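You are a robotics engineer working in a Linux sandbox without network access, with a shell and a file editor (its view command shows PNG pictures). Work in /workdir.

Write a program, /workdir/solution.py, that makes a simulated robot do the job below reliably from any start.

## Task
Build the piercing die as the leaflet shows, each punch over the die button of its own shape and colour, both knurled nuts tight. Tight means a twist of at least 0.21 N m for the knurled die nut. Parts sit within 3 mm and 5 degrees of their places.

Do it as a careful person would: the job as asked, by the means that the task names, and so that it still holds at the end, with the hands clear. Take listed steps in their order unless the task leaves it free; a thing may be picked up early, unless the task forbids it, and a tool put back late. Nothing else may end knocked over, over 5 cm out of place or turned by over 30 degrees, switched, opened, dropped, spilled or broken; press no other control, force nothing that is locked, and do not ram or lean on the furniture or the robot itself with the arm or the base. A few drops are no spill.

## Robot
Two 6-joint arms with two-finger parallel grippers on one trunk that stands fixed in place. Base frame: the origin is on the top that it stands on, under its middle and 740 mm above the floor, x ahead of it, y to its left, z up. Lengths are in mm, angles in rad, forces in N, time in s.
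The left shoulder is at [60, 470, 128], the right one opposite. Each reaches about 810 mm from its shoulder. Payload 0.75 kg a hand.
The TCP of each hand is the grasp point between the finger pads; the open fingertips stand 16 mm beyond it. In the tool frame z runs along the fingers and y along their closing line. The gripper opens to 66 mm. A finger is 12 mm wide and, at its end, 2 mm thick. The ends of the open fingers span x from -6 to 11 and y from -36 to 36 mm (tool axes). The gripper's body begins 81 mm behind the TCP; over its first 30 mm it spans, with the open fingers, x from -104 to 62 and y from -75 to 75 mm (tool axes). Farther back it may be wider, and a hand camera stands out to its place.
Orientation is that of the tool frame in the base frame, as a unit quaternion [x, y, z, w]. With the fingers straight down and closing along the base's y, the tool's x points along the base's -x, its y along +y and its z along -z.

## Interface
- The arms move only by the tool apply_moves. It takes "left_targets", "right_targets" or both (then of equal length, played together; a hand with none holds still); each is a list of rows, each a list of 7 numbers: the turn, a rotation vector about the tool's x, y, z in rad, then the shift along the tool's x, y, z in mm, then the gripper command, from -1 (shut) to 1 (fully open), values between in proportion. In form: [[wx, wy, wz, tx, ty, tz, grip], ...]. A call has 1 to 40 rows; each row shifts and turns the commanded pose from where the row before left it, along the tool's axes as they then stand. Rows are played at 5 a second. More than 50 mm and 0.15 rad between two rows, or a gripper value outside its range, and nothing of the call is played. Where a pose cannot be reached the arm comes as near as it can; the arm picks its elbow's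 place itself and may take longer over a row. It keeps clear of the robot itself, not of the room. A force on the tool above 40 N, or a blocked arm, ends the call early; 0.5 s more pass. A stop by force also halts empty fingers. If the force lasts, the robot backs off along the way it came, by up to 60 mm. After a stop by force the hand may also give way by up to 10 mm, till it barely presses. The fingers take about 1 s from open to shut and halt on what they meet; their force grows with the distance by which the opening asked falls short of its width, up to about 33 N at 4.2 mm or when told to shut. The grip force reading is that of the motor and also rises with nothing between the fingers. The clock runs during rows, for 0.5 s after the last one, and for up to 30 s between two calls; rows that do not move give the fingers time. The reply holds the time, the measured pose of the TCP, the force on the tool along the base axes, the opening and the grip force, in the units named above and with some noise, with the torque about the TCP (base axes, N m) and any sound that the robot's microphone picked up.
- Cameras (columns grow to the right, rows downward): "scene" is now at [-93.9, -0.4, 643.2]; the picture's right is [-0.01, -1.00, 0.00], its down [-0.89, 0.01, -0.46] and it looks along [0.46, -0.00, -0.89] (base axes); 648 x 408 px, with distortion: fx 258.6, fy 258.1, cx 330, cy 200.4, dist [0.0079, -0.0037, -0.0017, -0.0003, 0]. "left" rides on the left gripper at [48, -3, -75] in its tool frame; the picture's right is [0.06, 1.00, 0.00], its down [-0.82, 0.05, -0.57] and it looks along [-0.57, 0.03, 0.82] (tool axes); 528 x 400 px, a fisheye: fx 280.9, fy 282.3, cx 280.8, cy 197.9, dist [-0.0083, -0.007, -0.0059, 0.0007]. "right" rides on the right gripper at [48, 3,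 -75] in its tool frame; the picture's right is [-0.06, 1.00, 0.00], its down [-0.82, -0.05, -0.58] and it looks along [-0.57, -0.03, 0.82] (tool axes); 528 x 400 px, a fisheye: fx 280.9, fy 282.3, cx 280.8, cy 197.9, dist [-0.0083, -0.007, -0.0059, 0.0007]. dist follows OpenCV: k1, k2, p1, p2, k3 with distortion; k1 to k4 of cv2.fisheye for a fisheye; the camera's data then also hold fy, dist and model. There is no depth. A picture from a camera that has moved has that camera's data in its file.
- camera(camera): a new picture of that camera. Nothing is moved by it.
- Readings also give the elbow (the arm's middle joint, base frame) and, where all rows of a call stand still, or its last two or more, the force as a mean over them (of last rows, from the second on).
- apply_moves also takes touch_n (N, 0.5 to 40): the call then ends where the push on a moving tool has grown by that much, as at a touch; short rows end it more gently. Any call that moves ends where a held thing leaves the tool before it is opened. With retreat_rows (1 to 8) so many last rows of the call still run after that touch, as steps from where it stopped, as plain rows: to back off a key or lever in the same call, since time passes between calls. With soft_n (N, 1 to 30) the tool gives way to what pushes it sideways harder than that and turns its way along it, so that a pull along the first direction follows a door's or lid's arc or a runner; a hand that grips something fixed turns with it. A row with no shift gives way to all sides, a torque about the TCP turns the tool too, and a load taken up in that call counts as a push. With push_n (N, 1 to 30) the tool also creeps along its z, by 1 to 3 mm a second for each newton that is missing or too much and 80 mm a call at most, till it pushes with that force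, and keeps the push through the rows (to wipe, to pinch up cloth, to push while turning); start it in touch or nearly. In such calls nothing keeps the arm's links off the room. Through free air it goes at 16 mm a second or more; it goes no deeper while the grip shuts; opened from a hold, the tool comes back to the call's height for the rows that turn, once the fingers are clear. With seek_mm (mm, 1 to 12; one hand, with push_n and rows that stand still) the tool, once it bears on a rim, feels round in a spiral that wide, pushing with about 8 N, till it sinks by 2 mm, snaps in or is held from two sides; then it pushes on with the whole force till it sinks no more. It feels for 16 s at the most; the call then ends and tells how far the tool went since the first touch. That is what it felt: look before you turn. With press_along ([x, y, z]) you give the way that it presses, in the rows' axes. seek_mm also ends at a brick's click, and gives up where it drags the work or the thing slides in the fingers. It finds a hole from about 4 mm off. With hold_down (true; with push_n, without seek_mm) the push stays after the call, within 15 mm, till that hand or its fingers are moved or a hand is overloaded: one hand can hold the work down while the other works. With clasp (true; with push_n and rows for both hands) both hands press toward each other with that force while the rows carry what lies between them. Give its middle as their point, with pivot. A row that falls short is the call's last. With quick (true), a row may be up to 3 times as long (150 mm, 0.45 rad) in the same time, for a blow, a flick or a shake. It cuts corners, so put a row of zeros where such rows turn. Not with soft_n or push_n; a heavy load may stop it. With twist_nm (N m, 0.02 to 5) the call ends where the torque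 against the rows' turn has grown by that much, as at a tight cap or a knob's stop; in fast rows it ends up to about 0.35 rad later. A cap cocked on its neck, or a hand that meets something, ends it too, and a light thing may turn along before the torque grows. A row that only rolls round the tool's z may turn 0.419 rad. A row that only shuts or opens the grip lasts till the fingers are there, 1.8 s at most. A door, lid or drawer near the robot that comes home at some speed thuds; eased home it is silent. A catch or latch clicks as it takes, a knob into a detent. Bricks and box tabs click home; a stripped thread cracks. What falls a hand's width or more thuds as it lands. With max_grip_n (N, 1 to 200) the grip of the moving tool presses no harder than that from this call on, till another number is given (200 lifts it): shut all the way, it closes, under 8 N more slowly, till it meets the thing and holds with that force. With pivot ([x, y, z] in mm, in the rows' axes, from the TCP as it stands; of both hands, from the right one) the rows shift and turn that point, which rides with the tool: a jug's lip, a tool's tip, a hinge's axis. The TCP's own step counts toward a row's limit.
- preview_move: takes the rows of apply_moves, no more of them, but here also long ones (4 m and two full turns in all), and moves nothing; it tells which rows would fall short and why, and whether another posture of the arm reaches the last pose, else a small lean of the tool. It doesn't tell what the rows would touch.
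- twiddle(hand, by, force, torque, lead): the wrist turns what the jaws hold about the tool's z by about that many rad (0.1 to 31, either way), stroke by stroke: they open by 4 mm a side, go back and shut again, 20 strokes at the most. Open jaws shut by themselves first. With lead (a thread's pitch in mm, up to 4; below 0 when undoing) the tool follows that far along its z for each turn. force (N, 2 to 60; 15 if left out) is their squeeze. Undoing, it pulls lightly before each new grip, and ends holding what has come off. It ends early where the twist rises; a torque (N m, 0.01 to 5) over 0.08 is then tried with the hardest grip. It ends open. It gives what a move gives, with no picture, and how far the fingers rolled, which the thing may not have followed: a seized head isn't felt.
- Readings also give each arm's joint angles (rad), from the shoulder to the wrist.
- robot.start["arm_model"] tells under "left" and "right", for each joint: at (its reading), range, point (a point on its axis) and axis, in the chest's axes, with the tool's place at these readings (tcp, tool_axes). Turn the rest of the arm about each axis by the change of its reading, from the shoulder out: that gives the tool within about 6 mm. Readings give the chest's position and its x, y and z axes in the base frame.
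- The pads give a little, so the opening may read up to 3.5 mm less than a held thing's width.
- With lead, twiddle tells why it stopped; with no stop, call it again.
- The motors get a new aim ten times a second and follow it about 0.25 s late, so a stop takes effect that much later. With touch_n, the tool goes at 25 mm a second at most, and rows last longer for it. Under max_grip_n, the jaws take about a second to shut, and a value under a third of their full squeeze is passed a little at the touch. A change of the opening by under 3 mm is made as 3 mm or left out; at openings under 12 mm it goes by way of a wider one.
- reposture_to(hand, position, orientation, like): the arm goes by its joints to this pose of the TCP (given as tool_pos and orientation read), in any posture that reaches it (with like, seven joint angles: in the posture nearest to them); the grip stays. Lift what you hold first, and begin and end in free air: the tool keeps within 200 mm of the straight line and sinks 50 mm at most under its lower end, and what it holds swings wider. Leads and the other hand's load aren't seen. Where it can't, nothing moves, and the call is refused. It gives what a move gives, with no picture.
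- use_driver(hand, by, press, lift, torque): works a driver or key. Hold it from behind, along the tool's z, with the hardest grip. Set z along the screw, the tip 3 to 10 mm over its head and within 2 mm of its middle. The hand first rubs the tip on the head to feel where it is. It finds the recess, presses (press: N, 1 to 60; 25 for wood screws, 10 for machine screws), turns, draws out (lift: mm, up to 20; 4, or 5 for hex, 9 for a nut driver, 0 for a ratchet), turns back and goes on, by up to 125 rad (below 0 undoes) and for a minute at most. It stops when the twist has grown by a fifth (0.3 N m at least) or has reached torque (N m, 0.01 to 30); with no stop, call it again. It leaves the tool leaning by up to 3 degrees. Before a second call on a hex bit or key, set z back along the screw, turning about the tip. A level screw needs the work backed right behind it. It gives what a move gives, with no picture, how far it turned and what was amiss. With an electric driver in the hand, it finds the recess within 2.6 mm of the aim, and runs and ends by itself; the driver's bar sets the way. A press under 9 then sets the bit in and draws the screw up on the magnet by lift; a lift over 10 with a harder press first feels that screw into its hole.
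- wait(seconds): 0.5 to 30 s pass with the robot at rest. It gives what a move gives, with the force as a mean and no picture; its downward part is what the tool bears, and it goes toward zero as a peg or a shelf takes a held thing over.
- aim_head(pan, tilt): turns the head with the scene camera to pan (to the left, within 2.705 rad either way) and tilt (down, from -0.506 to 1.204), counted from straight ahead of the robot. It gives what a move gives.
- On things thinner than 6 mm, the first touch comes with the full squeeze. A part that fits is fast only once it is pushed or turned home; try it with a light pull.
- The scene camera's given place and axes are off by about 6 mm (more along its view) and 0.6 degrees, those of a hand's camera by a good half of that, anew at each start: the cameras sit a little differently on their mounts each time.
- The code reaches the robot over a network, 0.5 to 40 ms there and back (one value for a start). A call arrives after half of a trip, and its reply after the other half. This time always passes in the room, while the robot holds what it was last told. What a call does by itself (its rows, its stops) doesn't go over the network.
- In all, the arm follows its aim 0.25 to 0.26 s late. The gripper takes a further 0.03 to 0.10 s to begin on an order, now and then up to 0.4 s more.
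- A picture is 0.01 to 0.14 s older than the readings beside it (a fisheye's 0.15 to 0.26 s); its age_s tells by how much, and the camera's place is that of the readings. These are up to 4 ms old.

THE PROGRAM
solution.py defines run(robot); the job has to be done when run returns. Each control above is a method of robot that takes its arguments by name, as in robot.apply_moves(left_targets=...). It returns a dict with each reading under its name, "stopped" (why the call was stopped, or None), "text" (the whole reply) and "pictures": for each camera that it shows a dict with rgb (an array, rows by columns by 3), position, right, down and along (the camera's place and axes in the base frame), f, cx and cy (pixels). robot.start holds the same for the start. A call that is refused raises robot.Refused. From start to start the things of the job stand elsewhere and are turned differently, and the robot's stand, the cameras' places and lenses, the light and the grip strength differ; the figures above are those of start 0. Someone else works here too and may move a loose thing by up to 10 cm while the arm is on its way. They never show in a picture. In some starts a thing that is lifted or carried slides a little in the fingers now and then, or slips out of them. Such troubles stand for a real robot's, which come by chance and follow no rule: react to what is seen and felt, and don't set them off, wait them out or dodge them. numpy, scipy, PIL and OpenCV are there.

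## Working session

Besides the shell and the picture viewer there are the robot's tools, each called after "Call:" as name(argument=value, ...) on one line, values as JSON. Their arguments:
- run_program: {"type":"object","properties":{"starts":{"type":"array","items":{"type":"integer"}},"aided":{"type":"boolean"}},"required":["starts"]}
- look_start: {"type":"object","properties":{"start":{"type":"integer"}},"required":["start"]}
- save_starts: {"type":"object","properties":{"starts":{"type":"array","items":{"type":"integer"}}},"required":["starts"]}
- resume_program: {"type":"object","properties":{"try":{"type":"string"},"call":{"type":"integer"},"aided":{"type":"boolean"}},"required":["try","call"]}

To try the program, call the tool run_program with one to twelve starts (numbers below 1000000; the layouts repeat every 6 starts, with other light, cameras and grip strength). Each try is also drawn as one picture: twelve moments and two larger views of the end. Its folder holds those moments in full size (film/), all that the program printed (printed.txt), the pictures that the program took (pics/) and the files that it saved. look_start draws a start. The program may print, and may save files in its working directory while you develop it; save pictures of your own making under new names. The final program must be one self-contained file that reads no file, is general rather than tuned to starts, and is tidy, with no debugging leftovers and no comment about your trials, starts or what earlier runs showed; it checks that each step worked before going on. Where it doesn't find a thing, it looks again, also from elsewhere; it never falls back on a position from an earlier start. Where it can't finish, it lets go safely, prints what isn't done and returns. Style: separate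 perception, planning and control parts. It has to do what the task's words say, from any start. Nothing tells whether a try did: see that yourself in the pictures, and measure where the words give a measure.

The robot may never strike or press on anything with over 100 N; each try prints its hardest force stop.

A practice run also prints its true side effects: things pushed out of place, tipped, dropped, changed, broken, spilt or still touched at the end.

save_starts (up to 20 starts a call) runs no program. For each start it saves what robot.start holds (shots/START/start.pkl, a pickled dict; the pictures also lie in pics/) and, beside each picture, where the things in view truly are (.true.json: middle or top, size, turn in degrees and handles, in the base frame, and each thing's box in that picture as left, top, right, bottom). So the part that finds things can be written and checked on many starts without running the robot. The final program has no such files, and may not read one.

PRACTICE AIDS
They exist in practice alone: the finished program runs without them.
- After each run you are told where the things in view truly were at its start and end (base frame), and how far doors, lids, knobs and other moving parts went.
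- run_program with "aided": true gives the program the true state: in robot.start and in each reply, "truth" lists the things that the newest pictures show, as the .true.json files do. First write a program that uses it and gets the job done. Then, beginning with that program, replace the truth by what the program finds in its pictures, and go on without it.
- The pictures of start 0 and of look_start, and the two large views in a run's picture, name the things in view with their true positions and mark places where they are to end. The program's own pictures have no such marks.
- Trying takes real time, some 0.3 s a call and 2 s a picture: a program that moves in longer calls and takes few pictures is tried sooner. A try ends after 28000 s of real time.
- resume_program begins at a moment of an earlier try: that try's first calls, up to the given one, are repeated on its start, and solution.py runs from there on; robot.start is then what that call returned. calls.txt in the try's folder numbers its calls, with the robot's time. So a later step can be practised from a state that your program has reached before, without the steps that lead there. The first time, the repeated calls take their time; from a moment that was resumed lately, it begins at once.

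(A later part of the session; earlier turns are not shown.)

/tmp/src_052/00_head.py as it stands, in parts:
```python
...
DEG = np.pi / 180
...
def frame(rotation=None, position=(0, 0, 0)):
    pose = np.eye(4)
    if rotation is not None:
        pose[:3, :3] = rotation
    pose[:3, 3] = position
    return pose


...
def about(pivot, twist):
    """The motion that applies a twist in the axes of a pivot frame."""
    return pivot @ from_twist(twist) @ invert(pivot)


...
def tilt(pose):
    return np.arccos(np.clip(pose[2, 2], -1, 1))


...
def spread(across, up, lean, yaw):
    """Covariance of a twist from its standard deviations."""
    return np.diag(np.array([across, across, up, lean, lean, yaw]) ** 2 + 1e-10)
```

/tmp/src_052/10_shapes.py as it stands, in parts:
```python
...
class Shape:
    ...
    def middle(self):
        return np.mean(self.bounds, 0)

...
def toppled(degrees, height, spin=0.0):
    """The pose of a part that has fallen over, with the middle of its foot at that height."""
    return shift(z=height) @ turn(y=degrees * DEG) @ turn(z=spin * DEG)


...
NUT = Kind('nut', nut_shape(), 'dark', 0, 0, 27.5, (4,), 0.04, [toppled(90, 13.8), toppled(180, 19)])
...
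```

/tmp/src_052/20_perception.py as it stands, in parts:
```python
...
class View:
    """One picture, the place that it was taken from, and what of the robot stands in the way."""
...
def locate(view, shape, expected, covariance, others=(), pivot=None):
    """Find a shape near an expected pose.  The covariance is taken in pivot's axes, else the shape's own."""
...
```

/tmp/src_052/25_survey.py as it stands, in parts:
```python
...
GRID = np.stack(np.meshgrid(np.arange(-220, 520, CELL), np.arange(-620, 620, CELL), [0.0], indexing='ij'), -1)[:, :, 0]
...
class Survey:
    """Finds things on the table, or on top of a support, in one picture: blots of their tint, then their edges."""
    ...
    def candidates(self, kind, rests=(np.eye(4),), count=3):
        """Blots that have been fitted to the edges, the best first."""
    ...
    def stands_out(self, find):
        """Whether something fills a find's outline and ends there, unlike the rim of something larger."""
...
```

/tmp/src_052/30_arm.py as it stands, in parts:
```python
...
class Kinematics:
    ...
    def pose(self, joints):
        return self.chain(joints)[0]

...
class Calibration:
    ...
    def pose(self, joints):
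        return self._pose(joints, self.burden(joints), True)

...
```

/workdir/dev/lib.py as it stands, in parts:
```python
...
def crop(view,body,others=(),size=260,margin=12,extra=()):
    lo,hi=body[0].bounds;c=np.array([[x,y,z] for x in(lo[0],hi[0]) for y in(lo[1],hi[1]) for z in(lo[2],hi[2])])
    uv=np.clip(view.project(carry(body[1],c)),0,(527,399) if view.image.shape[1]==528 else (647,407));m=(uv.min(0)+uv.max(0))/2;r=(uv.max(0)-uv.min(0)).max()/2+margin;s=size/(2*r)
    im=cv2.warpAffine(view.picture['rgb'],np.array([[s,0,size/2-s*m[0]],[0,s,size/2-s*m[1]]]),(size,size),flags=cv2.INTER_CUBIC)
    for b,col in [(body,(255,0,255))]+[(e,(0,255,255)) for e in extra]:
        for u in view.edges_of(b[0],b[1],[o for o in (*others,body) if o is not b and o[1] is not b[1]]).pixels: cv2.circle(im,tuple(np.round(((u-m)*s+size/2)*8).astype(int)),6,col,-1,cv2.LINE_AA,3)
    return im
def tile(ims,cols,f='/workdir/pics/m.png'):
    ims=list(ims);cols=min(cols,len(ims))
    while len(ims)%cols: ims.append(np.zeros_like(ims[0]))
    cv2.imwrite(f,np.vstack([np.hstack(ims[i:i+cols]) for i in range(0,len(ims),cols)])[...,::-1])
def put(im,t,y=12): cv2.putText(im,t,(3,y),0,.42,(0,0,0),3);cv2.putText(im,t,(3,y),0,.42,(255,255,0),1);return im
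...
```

```bash
cd /workdir && cat src/55_skills.py
```

```text
TIPS = (TIP_X, 0, TIP_Z)
PAD_OVERHANG = 1.2
NUT_GRIP = 11.5  # The fingertips' height above a nut's seat; lower down they would brush the pillar.
NUT_OPENING = 54  # The jaws roll back round a nut so far apart; a finger that grazed its knurl would catch.
RUBS = (1.5, 3, 4.5, 6)
# Where a part is landed, try by try, from where its seat is seen to be.
LANDINGS = [(0, 0)] * 3 + polygon(2.6, 5)[[0, 2, 4, 1, 3]].tolist()
# Where each arm first looks at the die from: sideways offset, distance, yaw and lean of the hand.
FIRST_LOOKS = ((0, 210, -45, 0), (0, 170, 0, 0), (30, 170, -90, 0), (40, 170, -90, -15),
               (0, 170, -135, 0), (0, 170, -45, 15), (-20, 165, -90, 0))


class Worker(Arm):
    """An arm that finds its way over the table, and takes and fits parts."""

    def __init__(self, robot, side):
        super().__init__(robot, side)
        self.sign = 1 if side == 'left' else -1
        self.world = self.hold = None
        self.parked = False

    # ------------------------------------------------------------ getting about

    def outline(self, swing=0.0):
        """Points on the hand and its load, which may swing so far about the closing line."""
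        points = [hand_points(round(self.gap))]
        for angle in {-swing, 0, swing} if self.load else ():
            points.append(load_points(self.load.kind, about(shift(*TIPS), (0, 0, 0, 0, angle, 0)) @ self.held))
        return np.vstack(points)

    def reach(self, target):
        """Go to target over all that is in the way; returns False, without moving, if there is no way."""
        chart = Chart(self.world, self.load)
        for swing in (0.5, 0.25, 0.0) if self.load else (0.0,):
            for route in islice(routes(self.calibration, self.pose, target, chart, self.outline(swing)), 8):
                if self.can_follow(route):
                    self.parked = False
                    self.calibration.new_visit()
                    self.follow(route)
                    return True
        return False

    def travel(self, target):
        if not self.reach(target):
            raise Setback(f'the {self.side} arm finds no way')

    def park(self):
        if not self.parked:
            self.travel(planar(300, 380 * self.sign, 0, 260) @ DOWN)
            self.parked = True

    def withdraw(self):
        start = self.pose
        self.move(shift(z=8) @ start, 4)
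        self.move(drawn_in(self.calibration, shift(z=40) @ start, 0.985))

    # ------------------------------------------------------------------ looking

    def peer_at(self, point, reach, yaw, lean=0):
        """Bring the camera to look at a point; yaw and lean are in degrees.  Returns whether it could."""
        target = drawn_in(self.calibration, looking_at(point, reach, self.sign * yaw * DEG, lean * DEG))
        points = carry(target, self.outline())
        target = shift(z=max(0, Chart(self.world).shortfall(points, TRANSIT_MARGIN) + 12)) @ target
        return posture(self.calibration, target) is not None and pole_gap(points) > 15 and self.reach(target)

    def get_bearings(self):
        """Learn how the camera sits on the hand and how the arm errs, by looking at the die from all round."""
        world, sights = self.world, 0
        self.calibration = Calibration(self.kinematics, world.die)
        for aside, reach, yaw, lean in FIRST_LOOKS:
            if self.peer_at(carry(world.die, (0, 0, BASE_TOP)) + (0, aside * self.sign, 0), reach, yaw, lean):
                if not sights:
                    self.measure_mount()
                picture = self.picture()
                if world.sight_die(self, picture):
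                    sights += 1
                    world.weigh_pins(self.view(picture))
        if sights < 3:
            raise Setback(f'the {self.side} camera does not find the die')
        world.orient_die()

    def measure_mount(self):
        pictures = []
        for opening in (40, 20, OPEN_GAP):
            self.grip(opening)
            pictures.append((self.picture(), self.gap))
        self.mount = find_mount(pictures, self.mount)

    def look_round(self):
        """A new view, with the arm's bearings renewed if the die is in it."""
        picture = self.picture()
        self.world.sight_die(self, picture)
        return self.view(picture)

    def look_at(self, thing):
        pose = self.world.examine(self, self.picture(), thing)
        if pose is None:
            raise thing.lose('is not where it was')
        return pose

    def look_over(self, thing, hold, height):
        """Hover above a grasp and look at the thing."""
        target = drawn_in(self.calibration, shift(z=height) @ thing.pose @ hold, 0.975)
        if distance(self.pose, target) < 60 and np.linalg.norm(to_twist(invert(self.pose) @ target)[3:]) < 0.15:
            self.move(target)
        else:
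            self.travel(target)
        self.grip(grip_opening(thing.kind))
        return self.look_at(thing)

    # ------------------------------------------------------- taking and leaving

    @property
    def foot(self):
        """The middle of the load's underside, in the tool's frame."""
        return self.held[:3, 3]

    def bearing(self, pose):
        """The tool's pose that brings the load to pose."""
        return pose @ invert(self.held)

    def planner(self):
        return Planner({self.side: self.calibration}, self.world, self.load)

    def close_on(self, thing):
        self.relax()
        self.grip(0)
        trace('gap', self.gap)  #dev
        if not self.holds(thing.kind.width):
            self.grip(grip_opening(thing.kind))
            raise thing.lose('is not between the fingers')

    def take(self, thing, hold):
        """Close on a thing that has just been looked at, and lift it clear."""
        kind = thing.kind
        grasp = self.look_over(thing, hold, 24) @ hold
        self.settle(shift(z=24) @ grasp, TIPS, (1.2, 1.2, 4, 0.03, 0.03, 0.03), 2)
        self.move(shift(z=3) @ grasp, 6)
        grasp = self.look_at(thing) @ hold
        self.settle(grasp, TIPS, (0.8, 0.8, 0.8, 0.02, 0.02, 0.015), 4)
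        trace_arm(self, 'grasp', grasp, TIPS)  #dev
        strayed = to_twist(shift(*np.negative(TIPS)) @ invert(self.pose) @ grasp @ shift(*TIPS))
        self.close_on(thing)
        self.load, self.hold, self.calibration.payload = thing, hold, kind.mass
        self.held = about(shift(*TIPS), strayed * (1, 0, 1, 0, 1, not kind.closings)) @ invert(hold)
        self.carry_load()
        self.world.examine_load(self, self.picture(), fresh=True)
        self.draw_out(15)

    def draw_out(self, more):
        """Draw the load straight up until it is free, and so much more."""
        start, depth = self.pose, self.world.depth_of(self.load)
        if depth > 2 and not self.glide(shift(z=depth + 3) @ start, self.foot,
                                        (0.5, 0.5, 1.5, 0.012, 0.012, 0.012), 7, 24):
            raise Setback(f'the {self.load.kind.name} does not come out')
        self.move(shift(z=depth + more) @ start)

    def let_go(self):
        """Open the fingers a little, if they are closed on something."""
        self.relax()
        self.drop_load()
        if self.gap > self.opening + 3:
            self.grip(self.gap + 12.5)

    def set_down(self, goal):
        """Put the load on the table."""
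        thing = self.load
        self.travel(self.bearing(shift(z=25) @ goal))
        self.world.examine_load(self, self.picture())
        self.move(self.bearing(shift(z=5) @ goal), 6)
        self.settle(self.bearing(shift(z=4) @ goal), self.foot, (2, 2, 2, 0.008, 0.008, 0.03), 3)
        self.glide(self.bearing(shift(z=-2.5) @ goal), self.foot, (2, 2, 1, 0.01, 0.01, 0.03), 2.5, 2)
        trace_arm(self, 'set down', self.bearing(goal), self.foot)  #dev
        self.let_go()
        thing.pose, thing.seen_by = goal, None
        self.withdraw()

    def drag(self, thing, hold, way):
        """Bear on top of a thing with both fingertips and slide it over the table."""
        self.look_over(thing, hold, HOVER)
        self.grip(touch_opening(thing.kind))
        self.move(shift(z=3) @ thing.pose @ hold, 6)
        postures = self._postures(between(self.pose, shift(*way) @ self.pose, 4))
        self._play([self.aim] * 12 + [self.aim + joints - self.joints for joints in postures], push_n=6)
        self.rebase(self._eased())
        self.withdraw()

    def get_clear(self):
        """After a setback: leave the load on a free spot, or else on whatever is under it, and back away."""
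        with suppress(Setback):
            if self.load:
                self.draw_out(10)
                for place in self.planner().resting_places(self.side, invert(self.held)):
                    with suppress(Setback):
                        if self.load:
                            self.set_down(place)
        with suppress(Setback):
            if self.load:
                lowest = carry(self.load.pose, self.load.kind.shape.corners)[:, 2].min()
                self.glide(shift(z=-lowest) @ self.pose, self.foot, (2, 2, 1, 0.02, 0.02, 0.03), 6, 2)
        if self.load:
            self.load.lose('was left')
        with suppress(Setback):
            self.let_go()
        with suppress(Setback):
            self.withdraw()

    # ------------------------------------------------------------------ fitting

    def grasp_serves(self, seat, goal):
        """Whether the load can still be fitted as it now sits in the fingers."""
        slid = to_twist(self.hold @ self.held)
        if np.linalg.norm(slid[:3]) < 3 and np.linalg.norm(slid[3:]) < 4 * DEG:
            return True
        if seat.kind is NUT and tilt(self.bearing(goal) @ DOWN) > 8 * DEG:
            return False
        return np.isfinite(self.planner().cost(self.side, shift(z=seat.release + 1.5) @ goal, invert(self.held)))

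    def take_aim(self, seat, goal):
        """Look at the die and the load; returns the goal, moved along with the parts that guide it."""
        picture = self.picture()
        if self.world.examine_load(self, picture) and seat.kind.keyed:
            self.world.examine_shank(self, picture)
        if not self.grasp_serves(seat, goal):
            raise Setback(f'the {seat.kind.name} has slid too far in the fingers')
        self.world.sight_die(self, picture)
        return self.world.play(self.view(picture), seat) @ goal

    def approach(self, seat, goal):
        """Carry the load to some way above its seat; returns the goal as seen from there."""
        above = shift(z=seat.entry + 22) @ goal
        if not seat.kind.long:
            self.travel(self.bearing(above))
            return self.take_aim(seat, goal)
        across = self.world.die[:3, 1] * np.sign(self.world.die[0, 1])
        self.travel(self.bearing(shift(*(45 * across)) @ above))
        aim = self.take_aim(seat, goal)
        self.move(self.bearing(shift(*(45 * across)) @ above))
        self.move(self.bearing(shift(z=seat.entry + 22) @ aim))
        return aim

    def poise(self, seat, goal, aim):
        """Hold the load level, a little above its seat; returns the goal as seen from there."""
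        lean = 0.012 if seat.kind.long else 0.02
        for _ in range(4):
            target = self.bearing(shift(z=seat.entry + 7) @ aim)
            self.move(target, 6)
            self.settle(target, self.foot, (1.5, 1.5, 2.5, lean / 2, lean / 2, 0.015), 3)
            aim = self.take_aim(seat, goal)
            off = to_twist(invert(shift(z=seat.entry + 7) @ aim) @ self.load.pose)
            if np.abs(off / (3, 3, 3.5, lean, lean, 0.04)).max() < 1:
                break
        return aim

    def land(self, seat, aim):
        """Bring the load down on the mouth of its seat with a light push; returns whether it went in."""
        rim, long = shift(z=seat.entry) @ aim, seat.kind.long
        tolerance = (0.35, 0.35, 0.5, *[0.015 if long else 0.025] * 2, 0.004 if long else 0.012)
        self.line_up(self.bearing(rim), self.foot, tolerance, 3)
        self.sink(self.foot, rim[2, 3] + 3.2, 4)
        self.line_up(self.bearing(rim), self.foot, tolerance, 16)
        trace_arm(self, 'lined', self.bearing(rim), self.foot)  #dev
        return self.sink_in(seat, aim)

    def sink_in(self, seat, aim):
        rim, bite = aim[2, 3] + seat.entry, 4.2 if seat.release else 6
        self.sink(self.foot, rim - bite, 5)
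        trace_arm(self, 'sunk', self.bearing(shift(z=seat.entry) @ aim), self.foot)  #dev
        return self.height(self.foot) < rim - (1.8 if seat.kind is NUT else 0.68 * bite)

    def jiggle(self, kind, radius):
        self.rub(self.foot, radius, radius * (0.003 if kind.long else 0.02) * bool(kind.turns))
        trace('rubbed', radius)  #dev

    def feel_for(self, seat, aim, radii):
        """Rub the load round on the mouth of its seat; returns whether it went in."""
        for radius in radii:
            self.jiggle(seat.kind, radius)
            if self.sink_in(seat, aim):
                return True
        return False

    def lower(self, seat, aim):
        """Guide the load down its seat, jiggling it where it hangs; returns whether it is seen to be far enough."""
        found = np.clip(to_twist(invert(aim) @ self.load.pose), -1.5, 1.5)
        goal = self.bearing(shift(z=seat.release or -2) @ aim @ from_twist(found * (0.5, 0.5, 0, 0, 0, 0.5)))
        for radius in RUBS[1:]:
            self.glide(goal, self.foot, (0.6, 0.6, 1, 0.012, 0.012, 0.005 if seat.kind.long else 0.012), 6, 8)
            trace_arm(self, 'down', self.bearing(aim), self.foot)  #dev
            if not seat.release + 3 < self.height(self.foot) - aim[2, 3] < seat.entry - 8:
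                break
            self.jiggle(seat.kind, radius)
        self.relax()
        picture = self.picture()
        self.world.examine_load(self, picture)
        self.world.sight_die(self, picture)
        trace('HOME?', show(invert(aim) @ self.load.pose))  #dev
        return -4.5 < (self.load.pose - aim)[2, 3] < seat.release + 4 and tilt(self.load.pose) < 6 * DEG

    def catch_thread(self):
        """Give a nut on its stud a part turn; less of one if it sits askew in the fingers and would wobble."""
        self.roll(min(self.roll_room(1), 0.05 / max(tilt(self.held @ DOWN), 0.03)), self.foot)
        trace_nut(self, 'caught')  #dev
        return True

    def insert(self, seat, goal):
        """Put the load into its seat, looking anew after each miss, and let go; returns where it went."""
        aim = self.approach(seat, goal)
        for attempt, aside in enumerate(LANDINGS):
            aim = self.poise(seat, goal, aim)
            radii = RUBS[:1 if seat.kind.tall else 2 + attempt]
            if self.land(seat, shift(*aside) @ aim) or self.feel_for(seat, aim, radii):
                if self.catch_thread() if seat.kind is NUT else self.lower(seat, aim):
                    self.let_go()
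                    return aim
            trace('MISS', attempt)  #dev
            self.draw_out(6)
        raise Setback(f'the {seat.kind.name} does not go in')

    def press_down(self, goal):
        """Press a button down with both fingertips, one on each side of its hole; returns how far it stands proud."""
        axes = frame(self.pose[:3, :3])
        corner = np.add(TIPS, (np.clip(-60 * axes[2, 0], -4, 4), 0, PAD_OVERHANG))
        on_top = shift(*carry(goal, (0, 0, 20))) @ axes @ shift(*-corner)
        home = carry(on_top, corner)[2]
        self.move(shift(z=15) @ on_top, 5)
        self.grip(17.5)
        self.line_up(shift(z=5) @ on_top, corner, (0.7, 0.7, 1, 0.05, 0.05, 0.05), 6)
        self.sink(corner, home, 5)
        for force in (10, 16, 21, 25, 29, 33):
            self.press(on_top, corner, force)
            trace_arm(self, f'home {force}', on_top, corner)  #dev
            proud = self.height(corner) - home
            if proud < (0.4 if force < 29 else 1.5):
                break
        self.relax()
        return proud

    def press_home(self, goal):
        return self.press_down(goal) < 1.5 or self.press_down(goal) < 2.3

    def straddle(self, nut):
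        """Bring the open fingers down round a nut from above."""
        self.grip(NUT_OPENING)
        self.settle(self.round_nut(nut, 24), TIPS, (1.2, 1.2, 4, 0.02, 0.02, 0.03), 2)
        self.move(self.round_nut(nut, 2), 6)

    def stay_astride(self, nut):
        """If the hand has wandered off a nut, lift it and come down anew."""
        if np.linalg.norm((carry(self.pose, TIPS) - nut.middle)[:2]) > 9:
            trace('WANDERED', carry(self.pose, TIPS) - nut.middle)  #dev
            self.withdraw()
            self.straddle(nut)

    def grip_nut(self, nut, rolled):
        """Take a new grip on a nut on its stud, with the hand rolled so far."""
        self.let_go()
        self.stay_astride(nut)
        self.grip(NUT_OPENING)
        if self.height(TIPS) < nut.pose[2, 3] + NUT_GRIP - 2:
            self.settle(self.round_nut(nut), TIPS, (1.5, 1.5, 1, 0.03, 0.03, 0.05), 2)
        self.roll(rolled - self.rolled, TIPS)
        self.stay_astride(nut)
        self.settle(self.round_nut(nut), TIPS, (0.7, 0.7, 1.2, 0.02, 0.02, 0.03), 5)
        trace_arm(self, 'round nut', self.round_nut(nut), TIPS)  #dev
        self.close_on(nut)

    def round_nut(self, nut, rise=0.0):
        return hand_at(planar(*nut.pose[:2, 3], heading(self.pose), nut.pose[2, 3] + NUT_GRIP + rise))

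    def wind(self, end, wanted, twists):
        """Roll on toward end, the slower the stiffer it goes; returns whether the twist has got to be the wanted one.

        Fingers that slip can't give that much, so somewhat less is asked the longer the nut has been stiff.
        """
        step, track = 0.06, [(self.rolled, carry(self.pose, TIPS))]
        while end - self.rolled > 0.06 and len(track) < 80:
            stop = self.roll(min(step, end - self.rolled), TIPS)
            trace_nut(self, 'wind', self.twist > STIFF_TWIST and len(track) % 4 == 1)  #dev
            track.append((self.rolled, carry(self.pose, TIPS)))
            walked = max(np.linalg.norm(track[-1][1] - tips) for rolled, tips in track if self.rolled - rolled < 0.5)
            sunk = track[0][1][2] - self.height(TIPS)
            if stop or walked > 3 or sunk > 3.5 or not self.holds(NUT.width):
                trace('WALKED', stop, round(walked, 1), round(sunk, 1))  #dev
                break
            twists.append(self.twist)
            bar = max(LEAST_TWIST, wanted - 0.006 * sum(twist > STIFF_TWIST for twist in twists))
            if sum(twist > bar for twist in twists[-6:]) >= 2:
                return True
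            step = np.clip((bar + 0.05 - self.twist) / 1.2, 0.04, 0.35)
        return False

    def tighten(self, nut, twist, run, ease):
        """Run a nut down its stud, stroke by stroke; returns whether it took the twist."""
        nut.pose = self.world.play(self.look_round(), nut.seat) @ self.world.die @ nut.seat.place
        self.straddle(nut)
        first, last = self.rolled - self.roll_room(-1), self.rolled + self.roll_room(1)
        trace('stroke', first, last)  #dev
        if last - first < 0.7:
            raise Setback('there is no room to turn the nut')
        twists, firm = [], False
        while run > 0.3 and not firm:
            self.grip_nut(nut, first)
            self.sink(TIPS, self.height(TIPS) - 2, 3)
            firm = self.wind(min(last, first + run), twist, twists)
            run -= max(self.rolled - first, (last - first) / 2)
            trace_nut(self, 'turned', True)  #dev
        strokes = int(np.ceil(ease / (last - first))) if firm else 0
        for _ in range(strokes):
            self.grip_nut(nut, last)
            self.roll(-ease / strokes, TIPS)
            trace_nut(self, 'eased', True)  #dev
        self.let_go()
        self.withdraw()
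        return firm
```

```bash
cd /workdir && cat src/60_job.py; ls dev; cat dev/lib.py; cat dev/build.py
```

```text
# ====================================================================== job

TRIES = 10
HEAD_TILT = 1.1
SEARCH_GRID = np.array(list(product((-40, 80, 220, 360), (-300, -150, 0, 150, 300), [0])))


class Job:
    """The order of the work, and what to do when a step goes wrong."""

    def __init__(self, robot):
        self.robot = robot
        self.arms = {side: Worker(robot, side) for side in ('left', 'right')}
        self.world = World([arm.kinematics.shoulder for arm in self.arms.values()])
        self.look_yaws = [-45, 0, -90, -135, 45]
        for arm, partner in permutations(self.arms.values()):
            arm.world, arm.partner = self.world, partner

    def use(self, side):
        """Get all but one arm out of the way; returns that one."""
        for arm in self.arms.values():
            if arm.side != side:
                arm.park()
        return self.arms.get(side)

    def scene(self):
        self.use(None)
        return View(self.robot.camera(camera='scene')['pictures']['scene'])

    def prepare(self):
        """Find everything with the head and let each arm get its bearings; failing that, look from elsewhere."""
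        for pan in (0, 0.3, -0.3):
            if pan:
                self.robot.aim_head(pan=pan, tilt=HEAD_TILT)
            try:
                self.world.survey(self.scene())
                for side in self.arms:
                    self.use(side).get_bearings()
                return
            except Setback as setback:
                print(f'Setback: {setback}.')
        raise Setback('the die cannot be found')

    def peer_at(self, point):
        """A close view of a point by the handier arm, or None."""
        arms = sorted(self.arms.values(), key=lambda arm: abs(np.linalg.norm(arm.kinematics.shoulder - point) - 380))
        for arm, yaw in product(arms, self.look_yaws):
            if self.use(arm.side).peer_at(point, 210, yaw):
                return arm.look_round()
        return None

    def places_to_look(self, thing, wary):
        """The berth that a lost thing was over, where the head suspects it, where it was last, then everywhere."""
        scene, berth = self.scene(), self.world.berth(thing)
        self.world.watch.update(scene)
        places = [carry(berth.place, thing.kind.shape.middle)] if berth else []
        places += [find.middle for find in self.world.search(scene, thing, wary)[:5]] + [thing.middle * (1, 1, 0)]
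        return places + sorted(SEARCH_GRID, key=lambda point: np.linalg.norm(point - thing.middle))

    def scour(self, thing, wary):
        """Look from place to place, and more closely at anything glimpsed on the way; returns a clear find or None."""
        places, seen, screened = self.places_to_look(thing, wary), [], []
        while places and len(seen) < 40:
            point = places.pop(0)
            if is_near(point, seen, 25):
                continue
            view = self.peer_at(point)
            (seen if view else screened).append(point)
            for find in self.world.search(view, thing, wary)[:1] if view else ():
                if find.quality > SURE_FIT and find.merit > 0.15:
                    if is_near(find.middle, screened + (seen if find.merit > 0.42 else [point]), 30):
                        return find
                    places.insert(0, find.middle)
        return None

    def find(self, thing):
        """Look for a lost thing with the hands' cameras; each round looks from another side."""
        for arm in self.arms.values():
            arm.grip(OPEN_GAP)
        for wary in (True, False):
            find = self.scour(thing, wary)
            if find:
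                return self.world.take_find(thing, find.pose)
            self.look_yaws.append(self.look_yaws.pop(0))
        raise Setback(f'the {thing.kind.name} is nowhere to be seen')

    def muster(self):
        """If anything is lost, see what else has been moved, and find it all."""
        if any(thing.lost for thing in self.world.things):
            self.world.recount(self.scene())
        for thing in self.world.things:
            if thing.lost:
                self.find(thing)

    def planner(self, thing, opening=None):
        return Planner({side: arm.calibration for side, arm in self.arms.items()}, self.world, thing, opening)

    def leg_for(self, thing, seat, ask_robot=False):
        """The best first leg from where a thing is to a seat, or None."""
        planner, release = self.planner(thing), shift(z=seat.release)

        def passable(leg):
            way = planner.way_to(leg, thing.pose, self.arms[leg.side].pose, seat.entry + 22 if leg.final else 25)
            return way and (not ask_robot or self.use(leg.side).can_follow(way, 7))

        leg = planner.choose(thing.pose, release @ self.world.die @ seat.place, passable, thing.shunned)
        return leg._replace(goal=invert(release) @ leg.goal) if leg and leg.final else leg

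    def cost(self, thing, seat):
        if self.world.has_entered(thing, seat):
            return -99
        leg = self.leg_for(thing, seat)
        return leg.cost if leg else 99

    def next_pair(self, seats):
        """The part and the seat to do next: the easiest of the pairing that is easiest in all."""
        things = self.world.loose(seats[0].kind)
        seats = [seat for seat in seats if seat.kind is seats[0].kind]
        if len(seats) == 1:
            return things[0], seats[0]
        costs = [[self.cost(thing, seat) for thing in things] for seat in seats]
        trace('costs', np.round(costs, 1).tolist())  #dev
        order = min(permutations(range(len(things))), key=lambda order: sum(row[k] for row, k in zip(costs, order)))
        row = min(range(len(seats)), key=lambda row: costs[row][order[row]])
        return things[order[row]], seats[row]

    def choose_end(self, thing, seat):
        """Of a fallen part whose ends are alike, count the handier one as its top."""
        if thing.kind.reversible and not thing.upright:
            first, cost = thing.pose, self.cost(thing, seat)
            thing.pose = about(frame(position=thing.middle), (0, 0, 0, 0, 0, np.pi)) @ first
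            if self.cost(thing, seat) > cost:
                thing.pose = first

    def make_room(self, thing):
        """Slide a thing that the fingers can't get round into the open."""
        planner = self.planner(thing, touch_opening(thing.kind))
        for side, hold in planner.touches(thing.pose)[:6]:
            if self.use(side).reach(shift(z=HOVER) @ thing.pose @ hold):
                trace('DRAG', thing.kind.name, side, planner.way_out(thing.pose), show(thing.pose @ hold @ DOWN))  #dev
                return self.arms[side].drag(thing, hold, planner.way_out(thing.pose))

    def fetch(self, thing, seat):
        """Pick a thing up with the arm and the grasp that suit its seat; returns the leg begun."""
        self.choose_end(thing, seat)
        for _ in range(4):
            leg, middle, before = self.leg_for(thing, seat, True), thing.middle, thing.pose
            if not leg:
                if not self.world.berth(thing):
                    self.make_room(thing)
                raise thing.lose('cannot be taken to its place from where it lay')
            trace('leg', thing.kind.name, leg.side, 'final' if leg.final else show(leg.goal), round(leg.cost, 1), show(thing.pose @ leg.hold @ DOWN))  #dev
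            arm = self.use(leg.side)
            thing.shunned.append(leg)
            arm.look_over(thing, leg.hold, HOVER)
            if np.linalg.norm(thing.middle - middle) < 4 and abs(heading(thing.pose @ invert(before))) < 0.12:
                break
            thing.shunned.pop()
        arm.take(thing, leg.hold)
        return leg

    def bring(self, thing, seat):
        """Carry a thing into its seat, by way of the table if need be; returns the arm that let go of it."""
        for _ in range(4):
            leg = self.fetch(thing, seat)
            arm = self.arms[leg.side]
            if leg.final:
                thing.pose = arm.insert(seat, leg.goal)
                return arm
            arm.set_down(leg.goal)
        raise Setback(f'the {thing.kind.name} gets no nearer to its place')

    def hand_over(self, thing, seat):
        """Bring the handiest arm over a thing that is in its seat; returns that arm."""
        planner, place = self.planner(thing), shift(z=seat.release) @ self.world.die @ seat.place
        costs = planner.table(place, 0)
        for side, *grasp in sorted(costs, key=costs.get)[:12]:
            if self.use(side).reach(shift(z=30) @ place @ planner.holds[tuple(grasp)]):
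                return self.arms[side]
        raise Setback(f'no arm gets to the {thing.kind.name}')

    def fit(self, thing, seat):
        if self.world.has_entered(thing, seat):
            arm, thing.pose = self.hand_over(thing, seat), shift(z=(seat.place - thing.pose)[2, 3]) @ thing.pose
            arm.look_round()
        else:
            arm = self.bring(thing, seat)
        pressed = seat.release and seat.kind is not NUT and arm.press_home(thing.pose)
        arm.withdraw()
        if not (pressed or thing.kind is NUT or not seat.release and self.world.is_home(arm.look_round(), thing)):
            raise thing.lose('is not home')
        thing.seat = seat
        self.world.tightenings = list(TIGHTENINGS)

    def tighten(self, seat, twist, run, ease):
        nut = next(thing for thing in self.world.things if thing.seat is seat)
        arm = self.hand_over(nut, seat)
        firm = arm.tighten(nut, twist, run, ease)
        if not ease and not (firm and self.world.is_home(arm.look_round(), nut)):
            raise Setback('the nut is not down and tight')

    def advance(self):
        world = self.world
        checkpoint(self, world.undone()[0])  #dev
        self.muster()
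        seats = next((world.vacant(seats) for seats in STEPS if world.vacant(seats)), None)
        if seats:
            self.fit(*self.next_pair(seats))
        else:
            self.tighten(*world.tightenings[0])
            del world.tightenings[0]

    def build(self):
        """Work through the leaflet's steps; each gets several tries."""
        setbacks = Counter()
        while self.world.undone():
            stage = len(self.world.undone()), len(self.world.tightenings)
            try:
                self.advance()
            except Setback as setback:
                trace('SETBACK', setback)  #dev
                setbacks[stage] += 1
                if setbacks[stage] == TRIES:
                    raise
                print(f'Setback: {setback}.')
                self.get_clear()

    def get_clear(self):
        for arm in self.arms.values():
            if not arm.parked:
                arm.get_clear()

    def finish(self):
        for arm in self.arms.values():
            with suppress(Setback):
                arm.park()
        undone = self.world.undone()
        print('Not done: ' + ', '.join(undone) + '.' if undone else 'The die is built and both nuts are tight.')


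def run(robot):
    job = Job(robot)
    try:
        job.prepare()
        job.build()
    except Setback as setback:
        print(f'Giving up: {setback}.')
        job.get_clear()
    job.finish()
__pycache__
b004.pkl
build.py
bundle.py
cal1.py
cal2.py
cal_005_start0.pkl
cal_005_start4.pkl
die.pkl
ed.py
fit0.py
fits.py
fits2.py
geo0.py
hooks.py
index.pkl
index.py
kin0.py
land.py
last.py
lg.py
lib.py
meas1.py
meas2.py
meas3.py
mont.py
nuts.py
nuts2.py
p_creep.py
plotD.py
probe.py
regD.py
shapefit.py
stiff.py
stiff2.py
t_btn.py
t_cal.py
t_cands.py
t_col.py
t_disc.py
t_load.py
t_lying.py
t_mount.py
t_nutcentre.py
t_parts.py
t_plan.py
t_pole.py
t_rack.py
t_search.py
t_search2.py
t_self.py
t_slip.py
t_spin.py
t_spin2.py
t_sur.py
t_sur2.py
t_sur3.py
t_synth.py
t_yaw.py
t_yaw2.py
t_yaw3.py
v004.pkl
v_sur.py
x_creep.py
x_drag.py
x_drop.py
x_drop2.py
x_dropall.py
x_probe_nuts.py
x_probe_right.py
x_probe_right2.py
x_probe_right3.py
x_probe_roll.py
x_probe_wide.py
x_retighten.py
x_self.py
xp.py
"""dev helper: loads all src modules into one namespace"""
import glob as _g, pickle, sys, time
for _f in sorted(_g.glob('/workdir/src/*.py')): exec(compile(open(_f).read(),_f,'exec'))
exec(open('/workdir/dev/hooks.py').read());RESUME=STOP_AT=None
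np.set_printoptions(precision=2,suppress=True,linewidth=200)
def overlay(view,bodies,s=2,others=()):
    im=cv2.resize(view.picture['rgb'],None,fx=s,fy=s,interpolation=cv2.INTER_CUBIC)
    for b in bodies:
        seen=view.edges_of(b[0],b[1],[o for o in [*bodies,*others] if o is not b])
        for u in seen.pixels: cv2.circle(im,tuple(np.round(((u+.5)*s-.5)*8).astype(int)),6,(255,0,255),-1,cv2.LINE_AA,3)
    return im
def crop(view,body,others=(),size=260,margin=12,extra=()):
    lo,hi=body[0].bounds;c=np.array([[x,y,z] for x in(lo[0],hi[0]) for y in(lo[1],hi[1]) for z in(lo[2],hi[2])])
    uv=np.clip(view.project(carry(body[1],c)),0,(527,399) if view.image.shape[1]==528 else (647,407));m=(uv.min(0)+uv.max(0))/2;r=(uv.max(0)-uv.min(0)).max()/2+margin;s=size/(2*r)
    im=cv2.warpAffine(view.picture['rgb'],np.array([[s,0,size/2-s*m[0]],[0,s,size/2-s*m[1]]]),(size,size),flags=cv2.INTER_CUBIC)
    for b,col in [(body,(255,0,255))]+[(e,(0,255,255)) for e in extra]:
        for u in view.edges_of(b[0],b[1],[o for o in (*others,body) if o is not b and o[1] is not b[1]]).pixels: cv2.circle(im,tuple(np.round(((u-m)*s+size/2)*8).astype(int)),6,col,-1,cv2.LINE_AA,3)
    return im
def tile(ims,cols,f='/workdir/pics/m.png'):
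    ims=list(ims);cols=min(cols,len(ims))
    while len(ims)%cols: ims.append(np.zeros_like(ims[0]))
    cv2.imwrite(f,np.vstack([np.hstack(ims[i:i+cols]) for i in range(0,len(ims),cols)])[...,::-1])
def put(im,t,y=12): cv2.putText(im,t,(3,y),0,.42,(0,0,0),3);cv2.putText(im,t,(3,y),0,.42,(255,255,0),1);return im
def rtool(r,h): return frame(quaternion_rotation(r[h+'_orientation']),r[h+'_tool_pos'])
def show(M): return np.r_[M[:3,3],np.degrees(vector_of(M[:3,:3]))].round(2)

def load_fit(run,k):
    d=pickle.load(open(f'/workdir/runs/{run}/dbg/{k:04d}.pkl','rb'));pic=dict(d['meta'],rgb=cv2.imdecode(d['pic'],1))
    d['view']=View(pic,d['pose'],[Body(finger_shape(g),p) for g,p in d['screens'] if g is not None]);d['others']=[Body(_KINDS[n].shape,p) for n,p in d['others'] if n];d['kind']=_KINDS[d['shape']];d['shape']=d['kind'].shape;return d
def load_job(run,n):
    import lib;return _U(open(f'/workdir/runs/{run}/ck_{n}.pkl','rb')).load()
"""python3 dev/build.py final | dev [RUN CALL] [stop=NAME] [extra=FILE]"""
import sys,glob
a=[x for x in sys.argv[1:] if '=' not in x];o=dict(x.split('=') for x in sys.argv[1:] if '=' in x)
src='\n\n\n'.join(open(f).read().strip('\n') for f in sorted(glob.glob('/workdir/src/*.py')))+'\n'
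if a[0]=='final': src=''.join(l for l in src.splitlines(True) if not l.rstrip().endswith('#dev'))
else:
    src+=open('/workdir/dev/hooks.py').read()+f"\nRESUME={repr(f'/workdir/runs/{a[1]}/ck_{a[2]}.pkl') if len(a)>1 else None}\nSTOP_AT={o.get('stop')!r}\n"
    if 'extra' in o: src+=open(o['extra']).read()
compile(src,'s','exec');open(o.get('out','/workdir/solution.py'),'w').write(src)
```

```bash
cd /workdir && cat dev/hooks.py; cat dev/x_drop2.py; cat dev/x_dropall.py; cat runs/052_start61/printed.txt; ls runs/052_start61 runs/052_start61/pics | head -20; ls runs | tr '\n' ' '
```

```text
# ---- dev hooks
import pickle as _pk, time as _tm, os as _os, traceback as _tb
np.set_printoptions(precision=2,suppress=True,linewidth=200)
_SAID=set();_LOG=[None];_SPY=[None];_T0=_tm.time();_NF=[0]
def show(M): return np.r_[M[:3,3],np.degrees(vector_of(M[:3,:3]))].round(1)
class Spy:
    def __init__(s,robot,n=0): s._r=robot;s.start=robot.start;s.Refused=robot.Refused;s.n=n;s.truth=None;s.t=0
    def __getattr__(s,k):
        f=getattr(s._r,k)
        def g(**a):
            try: r=f(**a)
            except s.Refused as e: trace('REFUSED',k,e);raise
            s.n+=1;s.truth=r.get('truth',s.truth);s.t=r.get('time_s',s.t)
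            if k=='preview_move' and 'every row' not in r['text']: trace('preview',r['text'][:200])
            return r
        return g
def trace(*a):
    if _SPY[0] is None:
        if _os.environ.get('TRACE'): print(*a)
        return
    if _LOG[0] is None:_LOG[0]=open('log.txt','w',buffering=1)
    _LOG[0].write(f'{_SPY[0].n} '+' '.join(str(x) for x in a)+'\n')
def tell(r): return [l for l in r['text'].splitlines() if not any(l.startswith(k) for k in('time_s','left_','right_','chest','head pan','left joints','right joints','truth'))]
def trace_arm(a,tag,target,point):
    trace(tag,carry(a.pose,point)-carry(target,point),np.degrees(vector_of(a.pose[:3,:3]@target[:3,:3].T)).round(1),'lead',((a.aim-a.joints)*1e3).round().astype(int),'F',np.round(a.reply[a.side+'_force']).astype(int))
def trace_fit(tag,view,shape,expected,fit,others):
    if _SPY[0] is None: return
    _NF[0]+=1;d=to_twist(frame(fit.pose[:3,:3]@expected[:3,:3].T,carry(fit.pose,shape.middle)-carry(expected,shape.middle)));d[3:]/=DEG
    trace(f'fit#{_NF[0]}',tag,round(fit.quality,2),fit.count,d.round(1))
    _os.makedirs('dbg',exist_ok=True)
    _pk.dump(dict(tag=tag,pic=cv2.imencode('.png',view.picture['rgb'])[1],meta={k:v for k,v in view.picture.items() if k!='rgb'},pose=view.pose,expected=expected,fit=fit.pose,q=fit.quality,shape=_name(shape),screens=[(getattr(b.shape,'gap',None),b.pose) for b in view.screens],others=[(_name(b.shape),b.pose) for b in others],n=_SPY[0].n),open(f'dbg/{_NF[0]:04d}.pkl','wb'))
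_KINDS={k.name:k for k in [BASE,RACK,*STOCK]};_SEATS=[s for ss in STEPS for s in ss]
def _name(shape): return next((n for n,k in _KINDS.items() if k.shape is shape),None)
_fs=finger_shape
def finger_shape(gap):
    s=_fs(gap);s.gap=gap;return s
class _P(_pk.Pickler):
    def persistent_id(s,o):
        if isinstance(o,Spy): return ('robot',)
        if isinstance(o,type) and globals().get(o.__name__) is o: return ('g',o.__name__)
        if isinstance(o,Kind): return ('k',o.name)
        if isinstance(o,Seat): return ('s',[i for i,x in enumerate(_SEATS) if x is o][0])
class _U(_pk.Unpickler):
    def persistent_load(s,p): return _SPY[0] if p[0]=='robot' else globals()[p[1]] if p[0]=='g' else _KINDS[p[1]] if p[0]=='k' else _SEATS[p[1]]
def checkpoint(job,name):
    if _SPY[0] is None: return
    for t in _SPY[0].truth or ():
        if t['centre'][2]>24 and abs(t['centre'][0]-job.world.die[0,3])<25 and abs(t['centre'][1]-job.world.die[1,3])<110 and t['name'] not in _SAID: _SAID.add(t['name']);trace('TRUTH',t['name'],t['centre'],t['foot_top_z'],t['yaw'],t['tilt'])
    trace('CHECKPOINT',name,f'robot {_SPY[0].t:.0f}s real {_tm.time()-_T0:.0f}s');_P(open(f'ck_{_SPY[0].n}.pkl','wb')).dump(job)
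    if STOP_AT and name.startswith(STOP_AT): raise KeyboardInterrupt
_run=run
def run(robot):
    try:
        if RESUME:
            _SPY[0]=Spy(robot,int(RESUME.split('_')[-1][:-4]));job=_U(open(RESUME,'rb')).load();RESUMED(job)
        else:
            _SPY[0]=Spy(robot);_run(_SPY[0])
    except KeyboardInterrupt: pass
    except Exception: trace(_tb.format_exc());print(_tb.format_exc()[-400:])
    trace('END',f'robot {_SPY[0].t:.0f}s real {_tm.time()-_T0:.0f}s');print('END',_SPY[0].n,f'{_tm.time()-_T0:.0f}s')
def RESUMED(job): job.build();job.finish()
def trace_nut(a,tag,truth=False):
    if _SPY[0] is None: return
    t=''
    if truth and _SPY[0].truth is not None:
        a.picture();p=carry(a.pose,TIPS);t=[(t['name'][-4:],t['centre'],t['foot_top_z'],t['yaw'],t['tilt']) for t in _SPY[0].truth or () if 'nut' in t['name'] and abs(t['centre'][1]-p[1])<30 or 'shoe' in t['name']]
    trace(tag,carry(a.pose,TIPS).round(1),'roll',a.joints[5].round(2),'lag',round((a.aim-a.joints)[5]*1e3),'twist',round(a.twist,2),'F',np.round(a.reply[a.side+'_force']).astype(int),a.gap,[l for l in tell(a.reply) if 'stops so far' not in l] or '',t)
_DROPPED=set();_RNG=np.random.default_rng(int.from_bytes(_os.urandom(2),'big'))
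_P_DROP={'pillar':.6,'button':0,'stripper':0,'spring':0,'plate':0,'punch':.8,'shoe':0,'nut':0}
_ONLY=globals().get('_ONLY')
_follow=Arm.follow;_reach=Worker.reach;_IN=[False]
def _reach2(self,target):
    _IN[0]=True
    try: return _reach(self,target)
    finally: _IN[0]=False
def _follow2(self,poses):
    t=self.load
    if _IN[0] and t and id(t) not in _DROPPED and (not _ONLY or any(o in t.kind.name for o in _ONLY)):
        _DROPPED.add(id(t));k=int(_RNG.integers(3,9))
        if _RNG.random()>_P_DROP[t.kind.name.split()[-1]]: return _follow(self,poses)
        _follow(self,poses[:k])
        trace('SABOTAGE',t.kind.name,k,show(t.pose))
        self.robot.apply_moves(**{self.side+'_targets':[[0,0,0,0,0,0,min(1,2*(self.gap+6)/66-1)]]*3})
        self._play([self.aim]*3)
    _follow(self,poses)
Arm.follow=_follow2;Worker.reach=_reach2
_find=Job.find
def _find2(self,thing):
    key={'pillar':'die pillar','spring':'pillar spring','nut':'nut','stripper':'stripper','punch plate':'punch plate','top shoe':'shoe'}.get(thing.kind.name) or thing.kind.name.replace(' b',' die b').replace(' p',' piercing p')
    self.scene()
    trace('TRUE',[(t['centre'],t['yaw'],t['tilt']) for t in _SPY[0].truth or () if key in t['name']],'die',show(self.world.die))
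    _find(self,thing)
    trace('FOUND',thing.kind.name,thing.middle.round(),round(tilt(thing.pose)/DEG),show(thing.pose))
Job.find=_find2
_RNG=np.random.default_rng(int.from_bytes(_os.urandom(2),'big'))
_follow=Arm.follow;_ARM=[False]
def _follow2(self,poses):
    t=self.load
    if _ARM[0] and t:
        _ARM[0]=False;k=int(_RNG.integers(3,9))
        _follow(self,poses[:k])
        trace('SABOTAGE',t.kind.name,k,show(t.pose))
        self.robot.apply_moves(**{self.side+'_targets':[[0,0,0,0,0,0,min(1,2*(self.gap+6)/66-1)]]*3})
        self._play([self.aim]*3)
    _follow(self,poses)
Arm.follow=_follow2
def _key(kind): return {'pillar':'die pillar','spring':'pillar spring','nut':'nut','stripper':'stripper','punch plate':'punch plate','top shoe':'shoe'}.get(kind.name) or kind.name.replace(' b',' die b').replace(' p',' piercing p')
def _run(robot):
    job=Job(robot);job.prepare();W=job.world
    order=[t for t in W.things if t.kind.name not in ('punch plate','top shoe')]
    order.sort(key=lambda t:(not t.kind.tall,t.kind.long))
    for t in order:
        seat=next(s for s in _SEATS if s.kind is t.kind)
        try:
            if t.lost: job.find(t)
            leg=job.fetch(t,seat);a=job.arms[leg.side];_ARM[0]=True
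            a.travel(a.bearing(shift(z=seat.entry+22)@leg.goal))
        except Setback as s:
            trace('SETBACK',s);_ARM[0]=False;job.get_clear()
        if not t.lost: continue
        job.scene()
        trace('TRUE',[(x['centre'],x['yaw'],x['tilt']) for x in _SPY[0].truth or () if _key(t.kind) in x['name']],'die',show(W.die))
        checkpoint(job,'find '+t.kind.name)
        _g=SEARCH_GRID;globals()['SEARCH_GRID']=_g[:0]
        try:
            job.find(t);trace('FOUND',t.kind.name,t.middle.round(),round(tilt(t.pose)/DEG),round(np.degrees(np.arctan2(t.pose[1,2],t.pose[0,2]))))
        except Setback as s: trace('NOTFOUND',s);t.pose=shift(900,0,0);t.lost=False
        checkpoint(job,'found '+t.kind.name)
Setback: the round punch has slipped out of the fingers.
Setback: the nut has slipped out of the fingers.
Setback: the nut is not where it was.
Setback: the nut is not where it was.
Setback: the nut is not where it was.
Setback: the nut is not where it was.
Setback: the nut is not where it was.
Setback: the nut is not where it was.
Setback: the nut is not where it was.
Setback: the nut is not where it was.
Giving up: the nut is not where it was.
Not done: fitting the nut, tightening the nuts.
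runs/052_start61:
calls.txt
film
film.png
pics
printed.txt
solution.py

runs/052_start61/pics:
000_left.json
000_left.png
000_right.json
000_right.png
000_scene.json
000_scene.png
006_scene.json
006_scene.png
012_left.json
012_left.png
014_left.json
002_start1 003_start3 004_start3 005_start0 005_start4 006_start3 008_start3 009_start3 010_start3 011_start3 012_start3 013_start3 014_start3 015_start3 016_start0 016_start2 017_start0 017_start2 018_start0 018_start1 018_start2 018_start3 018_start4 018_start5 019_start7 019_start9 020_start6 020_start8 021_start10 021_start11 022_start11 023_start12 023_start14 024_start13 024_start15 025_start17 025_start18 025_start19 025_start20 026_start19 026_start21 026_start22 026_start23 027_start21 027_start22 028_start30 028_start31 028_start32 028_start33 028_start34 028_start35 029_start24 029_start26 029_start27 029_start29 033_start1005 038_start1004 038_start1031 038_start1057 038_start1060 038_start2001 038_start2016 039_start36 039_start37 039_start38 039_start39 039_start40 039_start41 039_start42 039_start43 039_start44 039_start45 039_start46 039_start47 040_start48 040_start49 040_start50 040_start51 040_start52 040_start53 040_start54 040_start55 040_start56 040_start57 040_start58 040_start59 042_start54 043_start54 044_start59 045_start59 046_start59 047_start59 048_start59 049_start59 050_start59 051_start59 052_start60 052_start61 052_start62 052_start63 052_start64 052_start65 052_start66 052_start67 052_start68 052_start69 052_start70 052_start71 
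```

```bash
cd /workdir && ls runs/052_start61/pics | grep png | awk -F_ '$1>1330' | tr '\n' ' '; cat runs/052_start61/pics/1361_left.json; ls runs/*/ck_* | awk -F/ '{print $2}' | uniq -c | tail -40
```

```text
1333_left.png 1335_left.png 1339_left.png 1344_left.png 1355_scene.png 1358_scene.png 1361_left.png 1364_left.png 1367_left.png 1370_left.png 1375_left.png 1381_scene.png 1383_scene.png 1386_left.png 1391_left.png 1393_left.png 1399_scene.png 1401_scene.png 1404_left.png 1407_left.png 1410_left.png 1415_left.png 1421_scene.png 1423_scene.png 1426_left.png 1429_left.png 1432_left.png 1437_left.png 1443_scene.png 1445_scene.png 1448_left.png 1451_left.png 1456_left.png 1462_scene.png 1464_scene.png 1467_left.png 1470_left.png 1473_left.png 1478_left.png 1484_scene.png 1486_scene.png 1489_left.png 1492_left.png 1495_left.png 1500_left.png 1502_left.png 1508_scene.png 1510_scene.png 1513_left.png 1516_left.png 1519_left.png 1524_left.png 1530_scene.png 1532_scene.png 1535_left.png 1540_left.png {"position": [285.6, 242.0, 209.1], "right": [0.699, 0.7151, -0.0011], "down": [0.574, -0.5601, 0.5974], "along": [0.4266, -0.4181, -0.802], "f": 280.9, "cx": 280.8, "cy": 197.9, "fy": 282.3, "dist": [-0.0083, -0.007, -0.0059, 0.0007], "model": "fisheye", "age_s": 0.18}     10 023_start12
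      7 023_start14
     26 024_start13
     26 024_start15
     20 025_start17
     21 025_start18
      9 025_start19
     21 025_start20
     17 026_start19
     22 026_start21
     23 026_start22
     18 026_start23
     21 028_start30
     32 028_start31
     22 028_start32
     21 028_start33
     23 028_start34
     20 028_start35
     25 029_start24
      7 029_start26
     14 029_start27
     23 029_start29
     23 038_start1004
     22 038_start1031
     20 038_start1057
     24 038_start1060
     25 038_start2001
     20 038_start2016
     22 039_start36
     22 039_start37
     20 039_start38
     20 039_start39
     21 039_start40
     20 039_start41
     21 039_start42
     20 039_start43
     21 039_start44
     20 039_start45
     20 039_start46
     20 039_start47
```

```bash
cd /workdir && cat > dev/t_lean.py <<'E'
exec(open('/workdir/dev/lib.py').read())
import json
def pic(n):
    p=f'/workdir/runs/052_start61/pics/{n}'
    return dict(json.load(open(p+'.json')),rgb=cv2.imread(p+'.png')[...,::-1].copy())
ims=[]
for n in ['1358_scene','1361_left','1364_left','1367_left','1370_left','1375_left','1386_left','1391_left','1393_left','1540_left']:
    v=View(pic(n))
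    g=np.linalg.norm(GRID[...,:2]-(336,203),axis=2)<35
    s=Survey(v,[],g)
    row=[]
    best=None
    for rest in [np.eye(4),toppled(90,13.8),toppled(180,19),toppled(58,7.6)]:
        c=s.candidates(NUT,[rest],3)
        if c:
            f=c[0];row.append(f't{tilt(f.pose)/DEG:.0f} {f.middle.round()} az{np.degrees(np.arctan2(f.pose[1,2],f.pose[0,2])):.0f} m{f.merit:.2f} q{f.quality:.2f} so{int(s.stands_out(f))}')
            best=f
    print(n,*row,sep=' | ')
    if best:
        level=frame(position=best.middle)
        fits=[locate(v,NUT.shape,about(level,(0,0,0,0,0,a))@best.pose,spread(2.5,0.5,0.1,0.15),[],level) for a in np.arange(12)*np.pi/6]
        f=max(fits,key=lambda f:f.quality)
        print('    free',round(f.quality,2),round(tilt(f.pose)/DEG,1),round(np.degrees(np.arctan2(f.pose[1,2],f.pose[0,2]))))
        ims+=[put(crop(v,(NUT.shape,best.pose),size=200),n),put(crop(v,(NUT.shape,f.pose),size=200),'free')]
tile(ims,6,'/tmp/lean.png')
E
python3 dev/t_lean.py
```

```text
1358_scene | t0 [338. 205.  10.] az-164 m0.51 q0.72 so1 | t90 [344. 204.  14.] az110 m0.43 q0.71 so1 | t180 [348. 210.   9.] az40 m0.50 q0.80 so1 | t58 [339. 206.  13.] az-18 m0.36 q0.69 so1
    free 0.77 56.7 -137
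1361_left | t0 [337. 198.  10.] az-146 m0.42 q0.46 so1 | t90 [335. 200.  14.] az-49 m0.23 q0.30 so1 | t180 [339. 197.  10.] az32 m0.29 q0.37 so1 | t58 [336. 195.  13.] az83 m0.37 q0.49 so1
    free 0.68 49.9 76
1364_left | t0 [341. 191.  10.] az-140 m0.13 q0.32 so0 | t90 [338. 192.  14.] az-43 m0.12 q0.36 so1 | t180 [338. 191.  10.] az17 m0.11 q0.32 so1 | t58 [342. 188.  13.] az148 m0.09 q0.31 so0
    free 0.49 75.2 -72
1367_left | t0 [335. 197.   9.] az-143 m0.38 q0.42 so1 | t90 [337. 196.  14.] az57 m0.30 q0.39 so1 | t180 [341. 197.  10.] az-37 m0.29 q0.37 so1 | t58 [341. 198.  13.] az-172 m0.38 q0.52 so1
    free 0.64 52.1 70
1370_left | t0 [336. 199.   9.] az-9 m0.44 q0.50 so1 | t90 [341. 207.  14.] az-113 m0.25 q0.33 so1 | t180 [339. 199.  10.] az-112 m0.44 q0.56 so1 | t58 [337. 198.  13.] az74 m0.33 q0.45 so1
    free 0.71 52.7 69
1375_left | t0 [335. 198.  10.] az-98 m0.36 q0.38 so1 | t90 [333. 198.  14.] az-2 m0.21 q0.26 so1 | t180 [336. 197.   9.] az-78 m0.22 q0.27 so1 | t58 [335. 197.  13.] az75 m0.30 q0.39 so1
    free 0.61 52.1 70
1386_left | t0 [336. 198.  10.] az-137 m0.43 q0.47 so1 | t90 [334. 200.  14.] az-42 m0.24 q0.31 so1 | t180 [337. 195.  10.] az-3 m0.29 q0.36 so1 | t58 [336. 195.  13.] az86 m0.37 q0.49 so1
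    free 0.68 49.9 76
1391_left | t0 [336. 200.   9.] az-21 m0.32 q0.34 so1 | t90 [337. 197.  14.] az123 m0.21 q0.26 so1 | t180 [337. 199.   9.] az-175 m0.23 q0.28 so1 | t58 [339. 199.  13.] az158 m0.30 q0.38 so1
    free 0.59 48.2 62
1393_left | t0 [346. 194.   9.] az36 m0.06 q0.15 so0 | t90 [339. 197.  14.] az171 m0.08 q0.21 so0 | t180 [338. 194.   9.] az128 m0.09 q0.25 so0 | t58 [336. 195.  13.] az82 m0.14 q0.38 so0
    free 0.46 47.8 70
1540_left | t0 [338. 204.   9.] az-167 m0.32 q0.34 so1 | t90 [338. 197.  14.] az102 m0.19 q0.23 so1 | t180 [335. 199.   9.] az-98 m0.24 q0.28 so1 | t58 [332. 202.  13.] az-8 m0.22 q0.29 so1
    free 0.57 55.2 70
```

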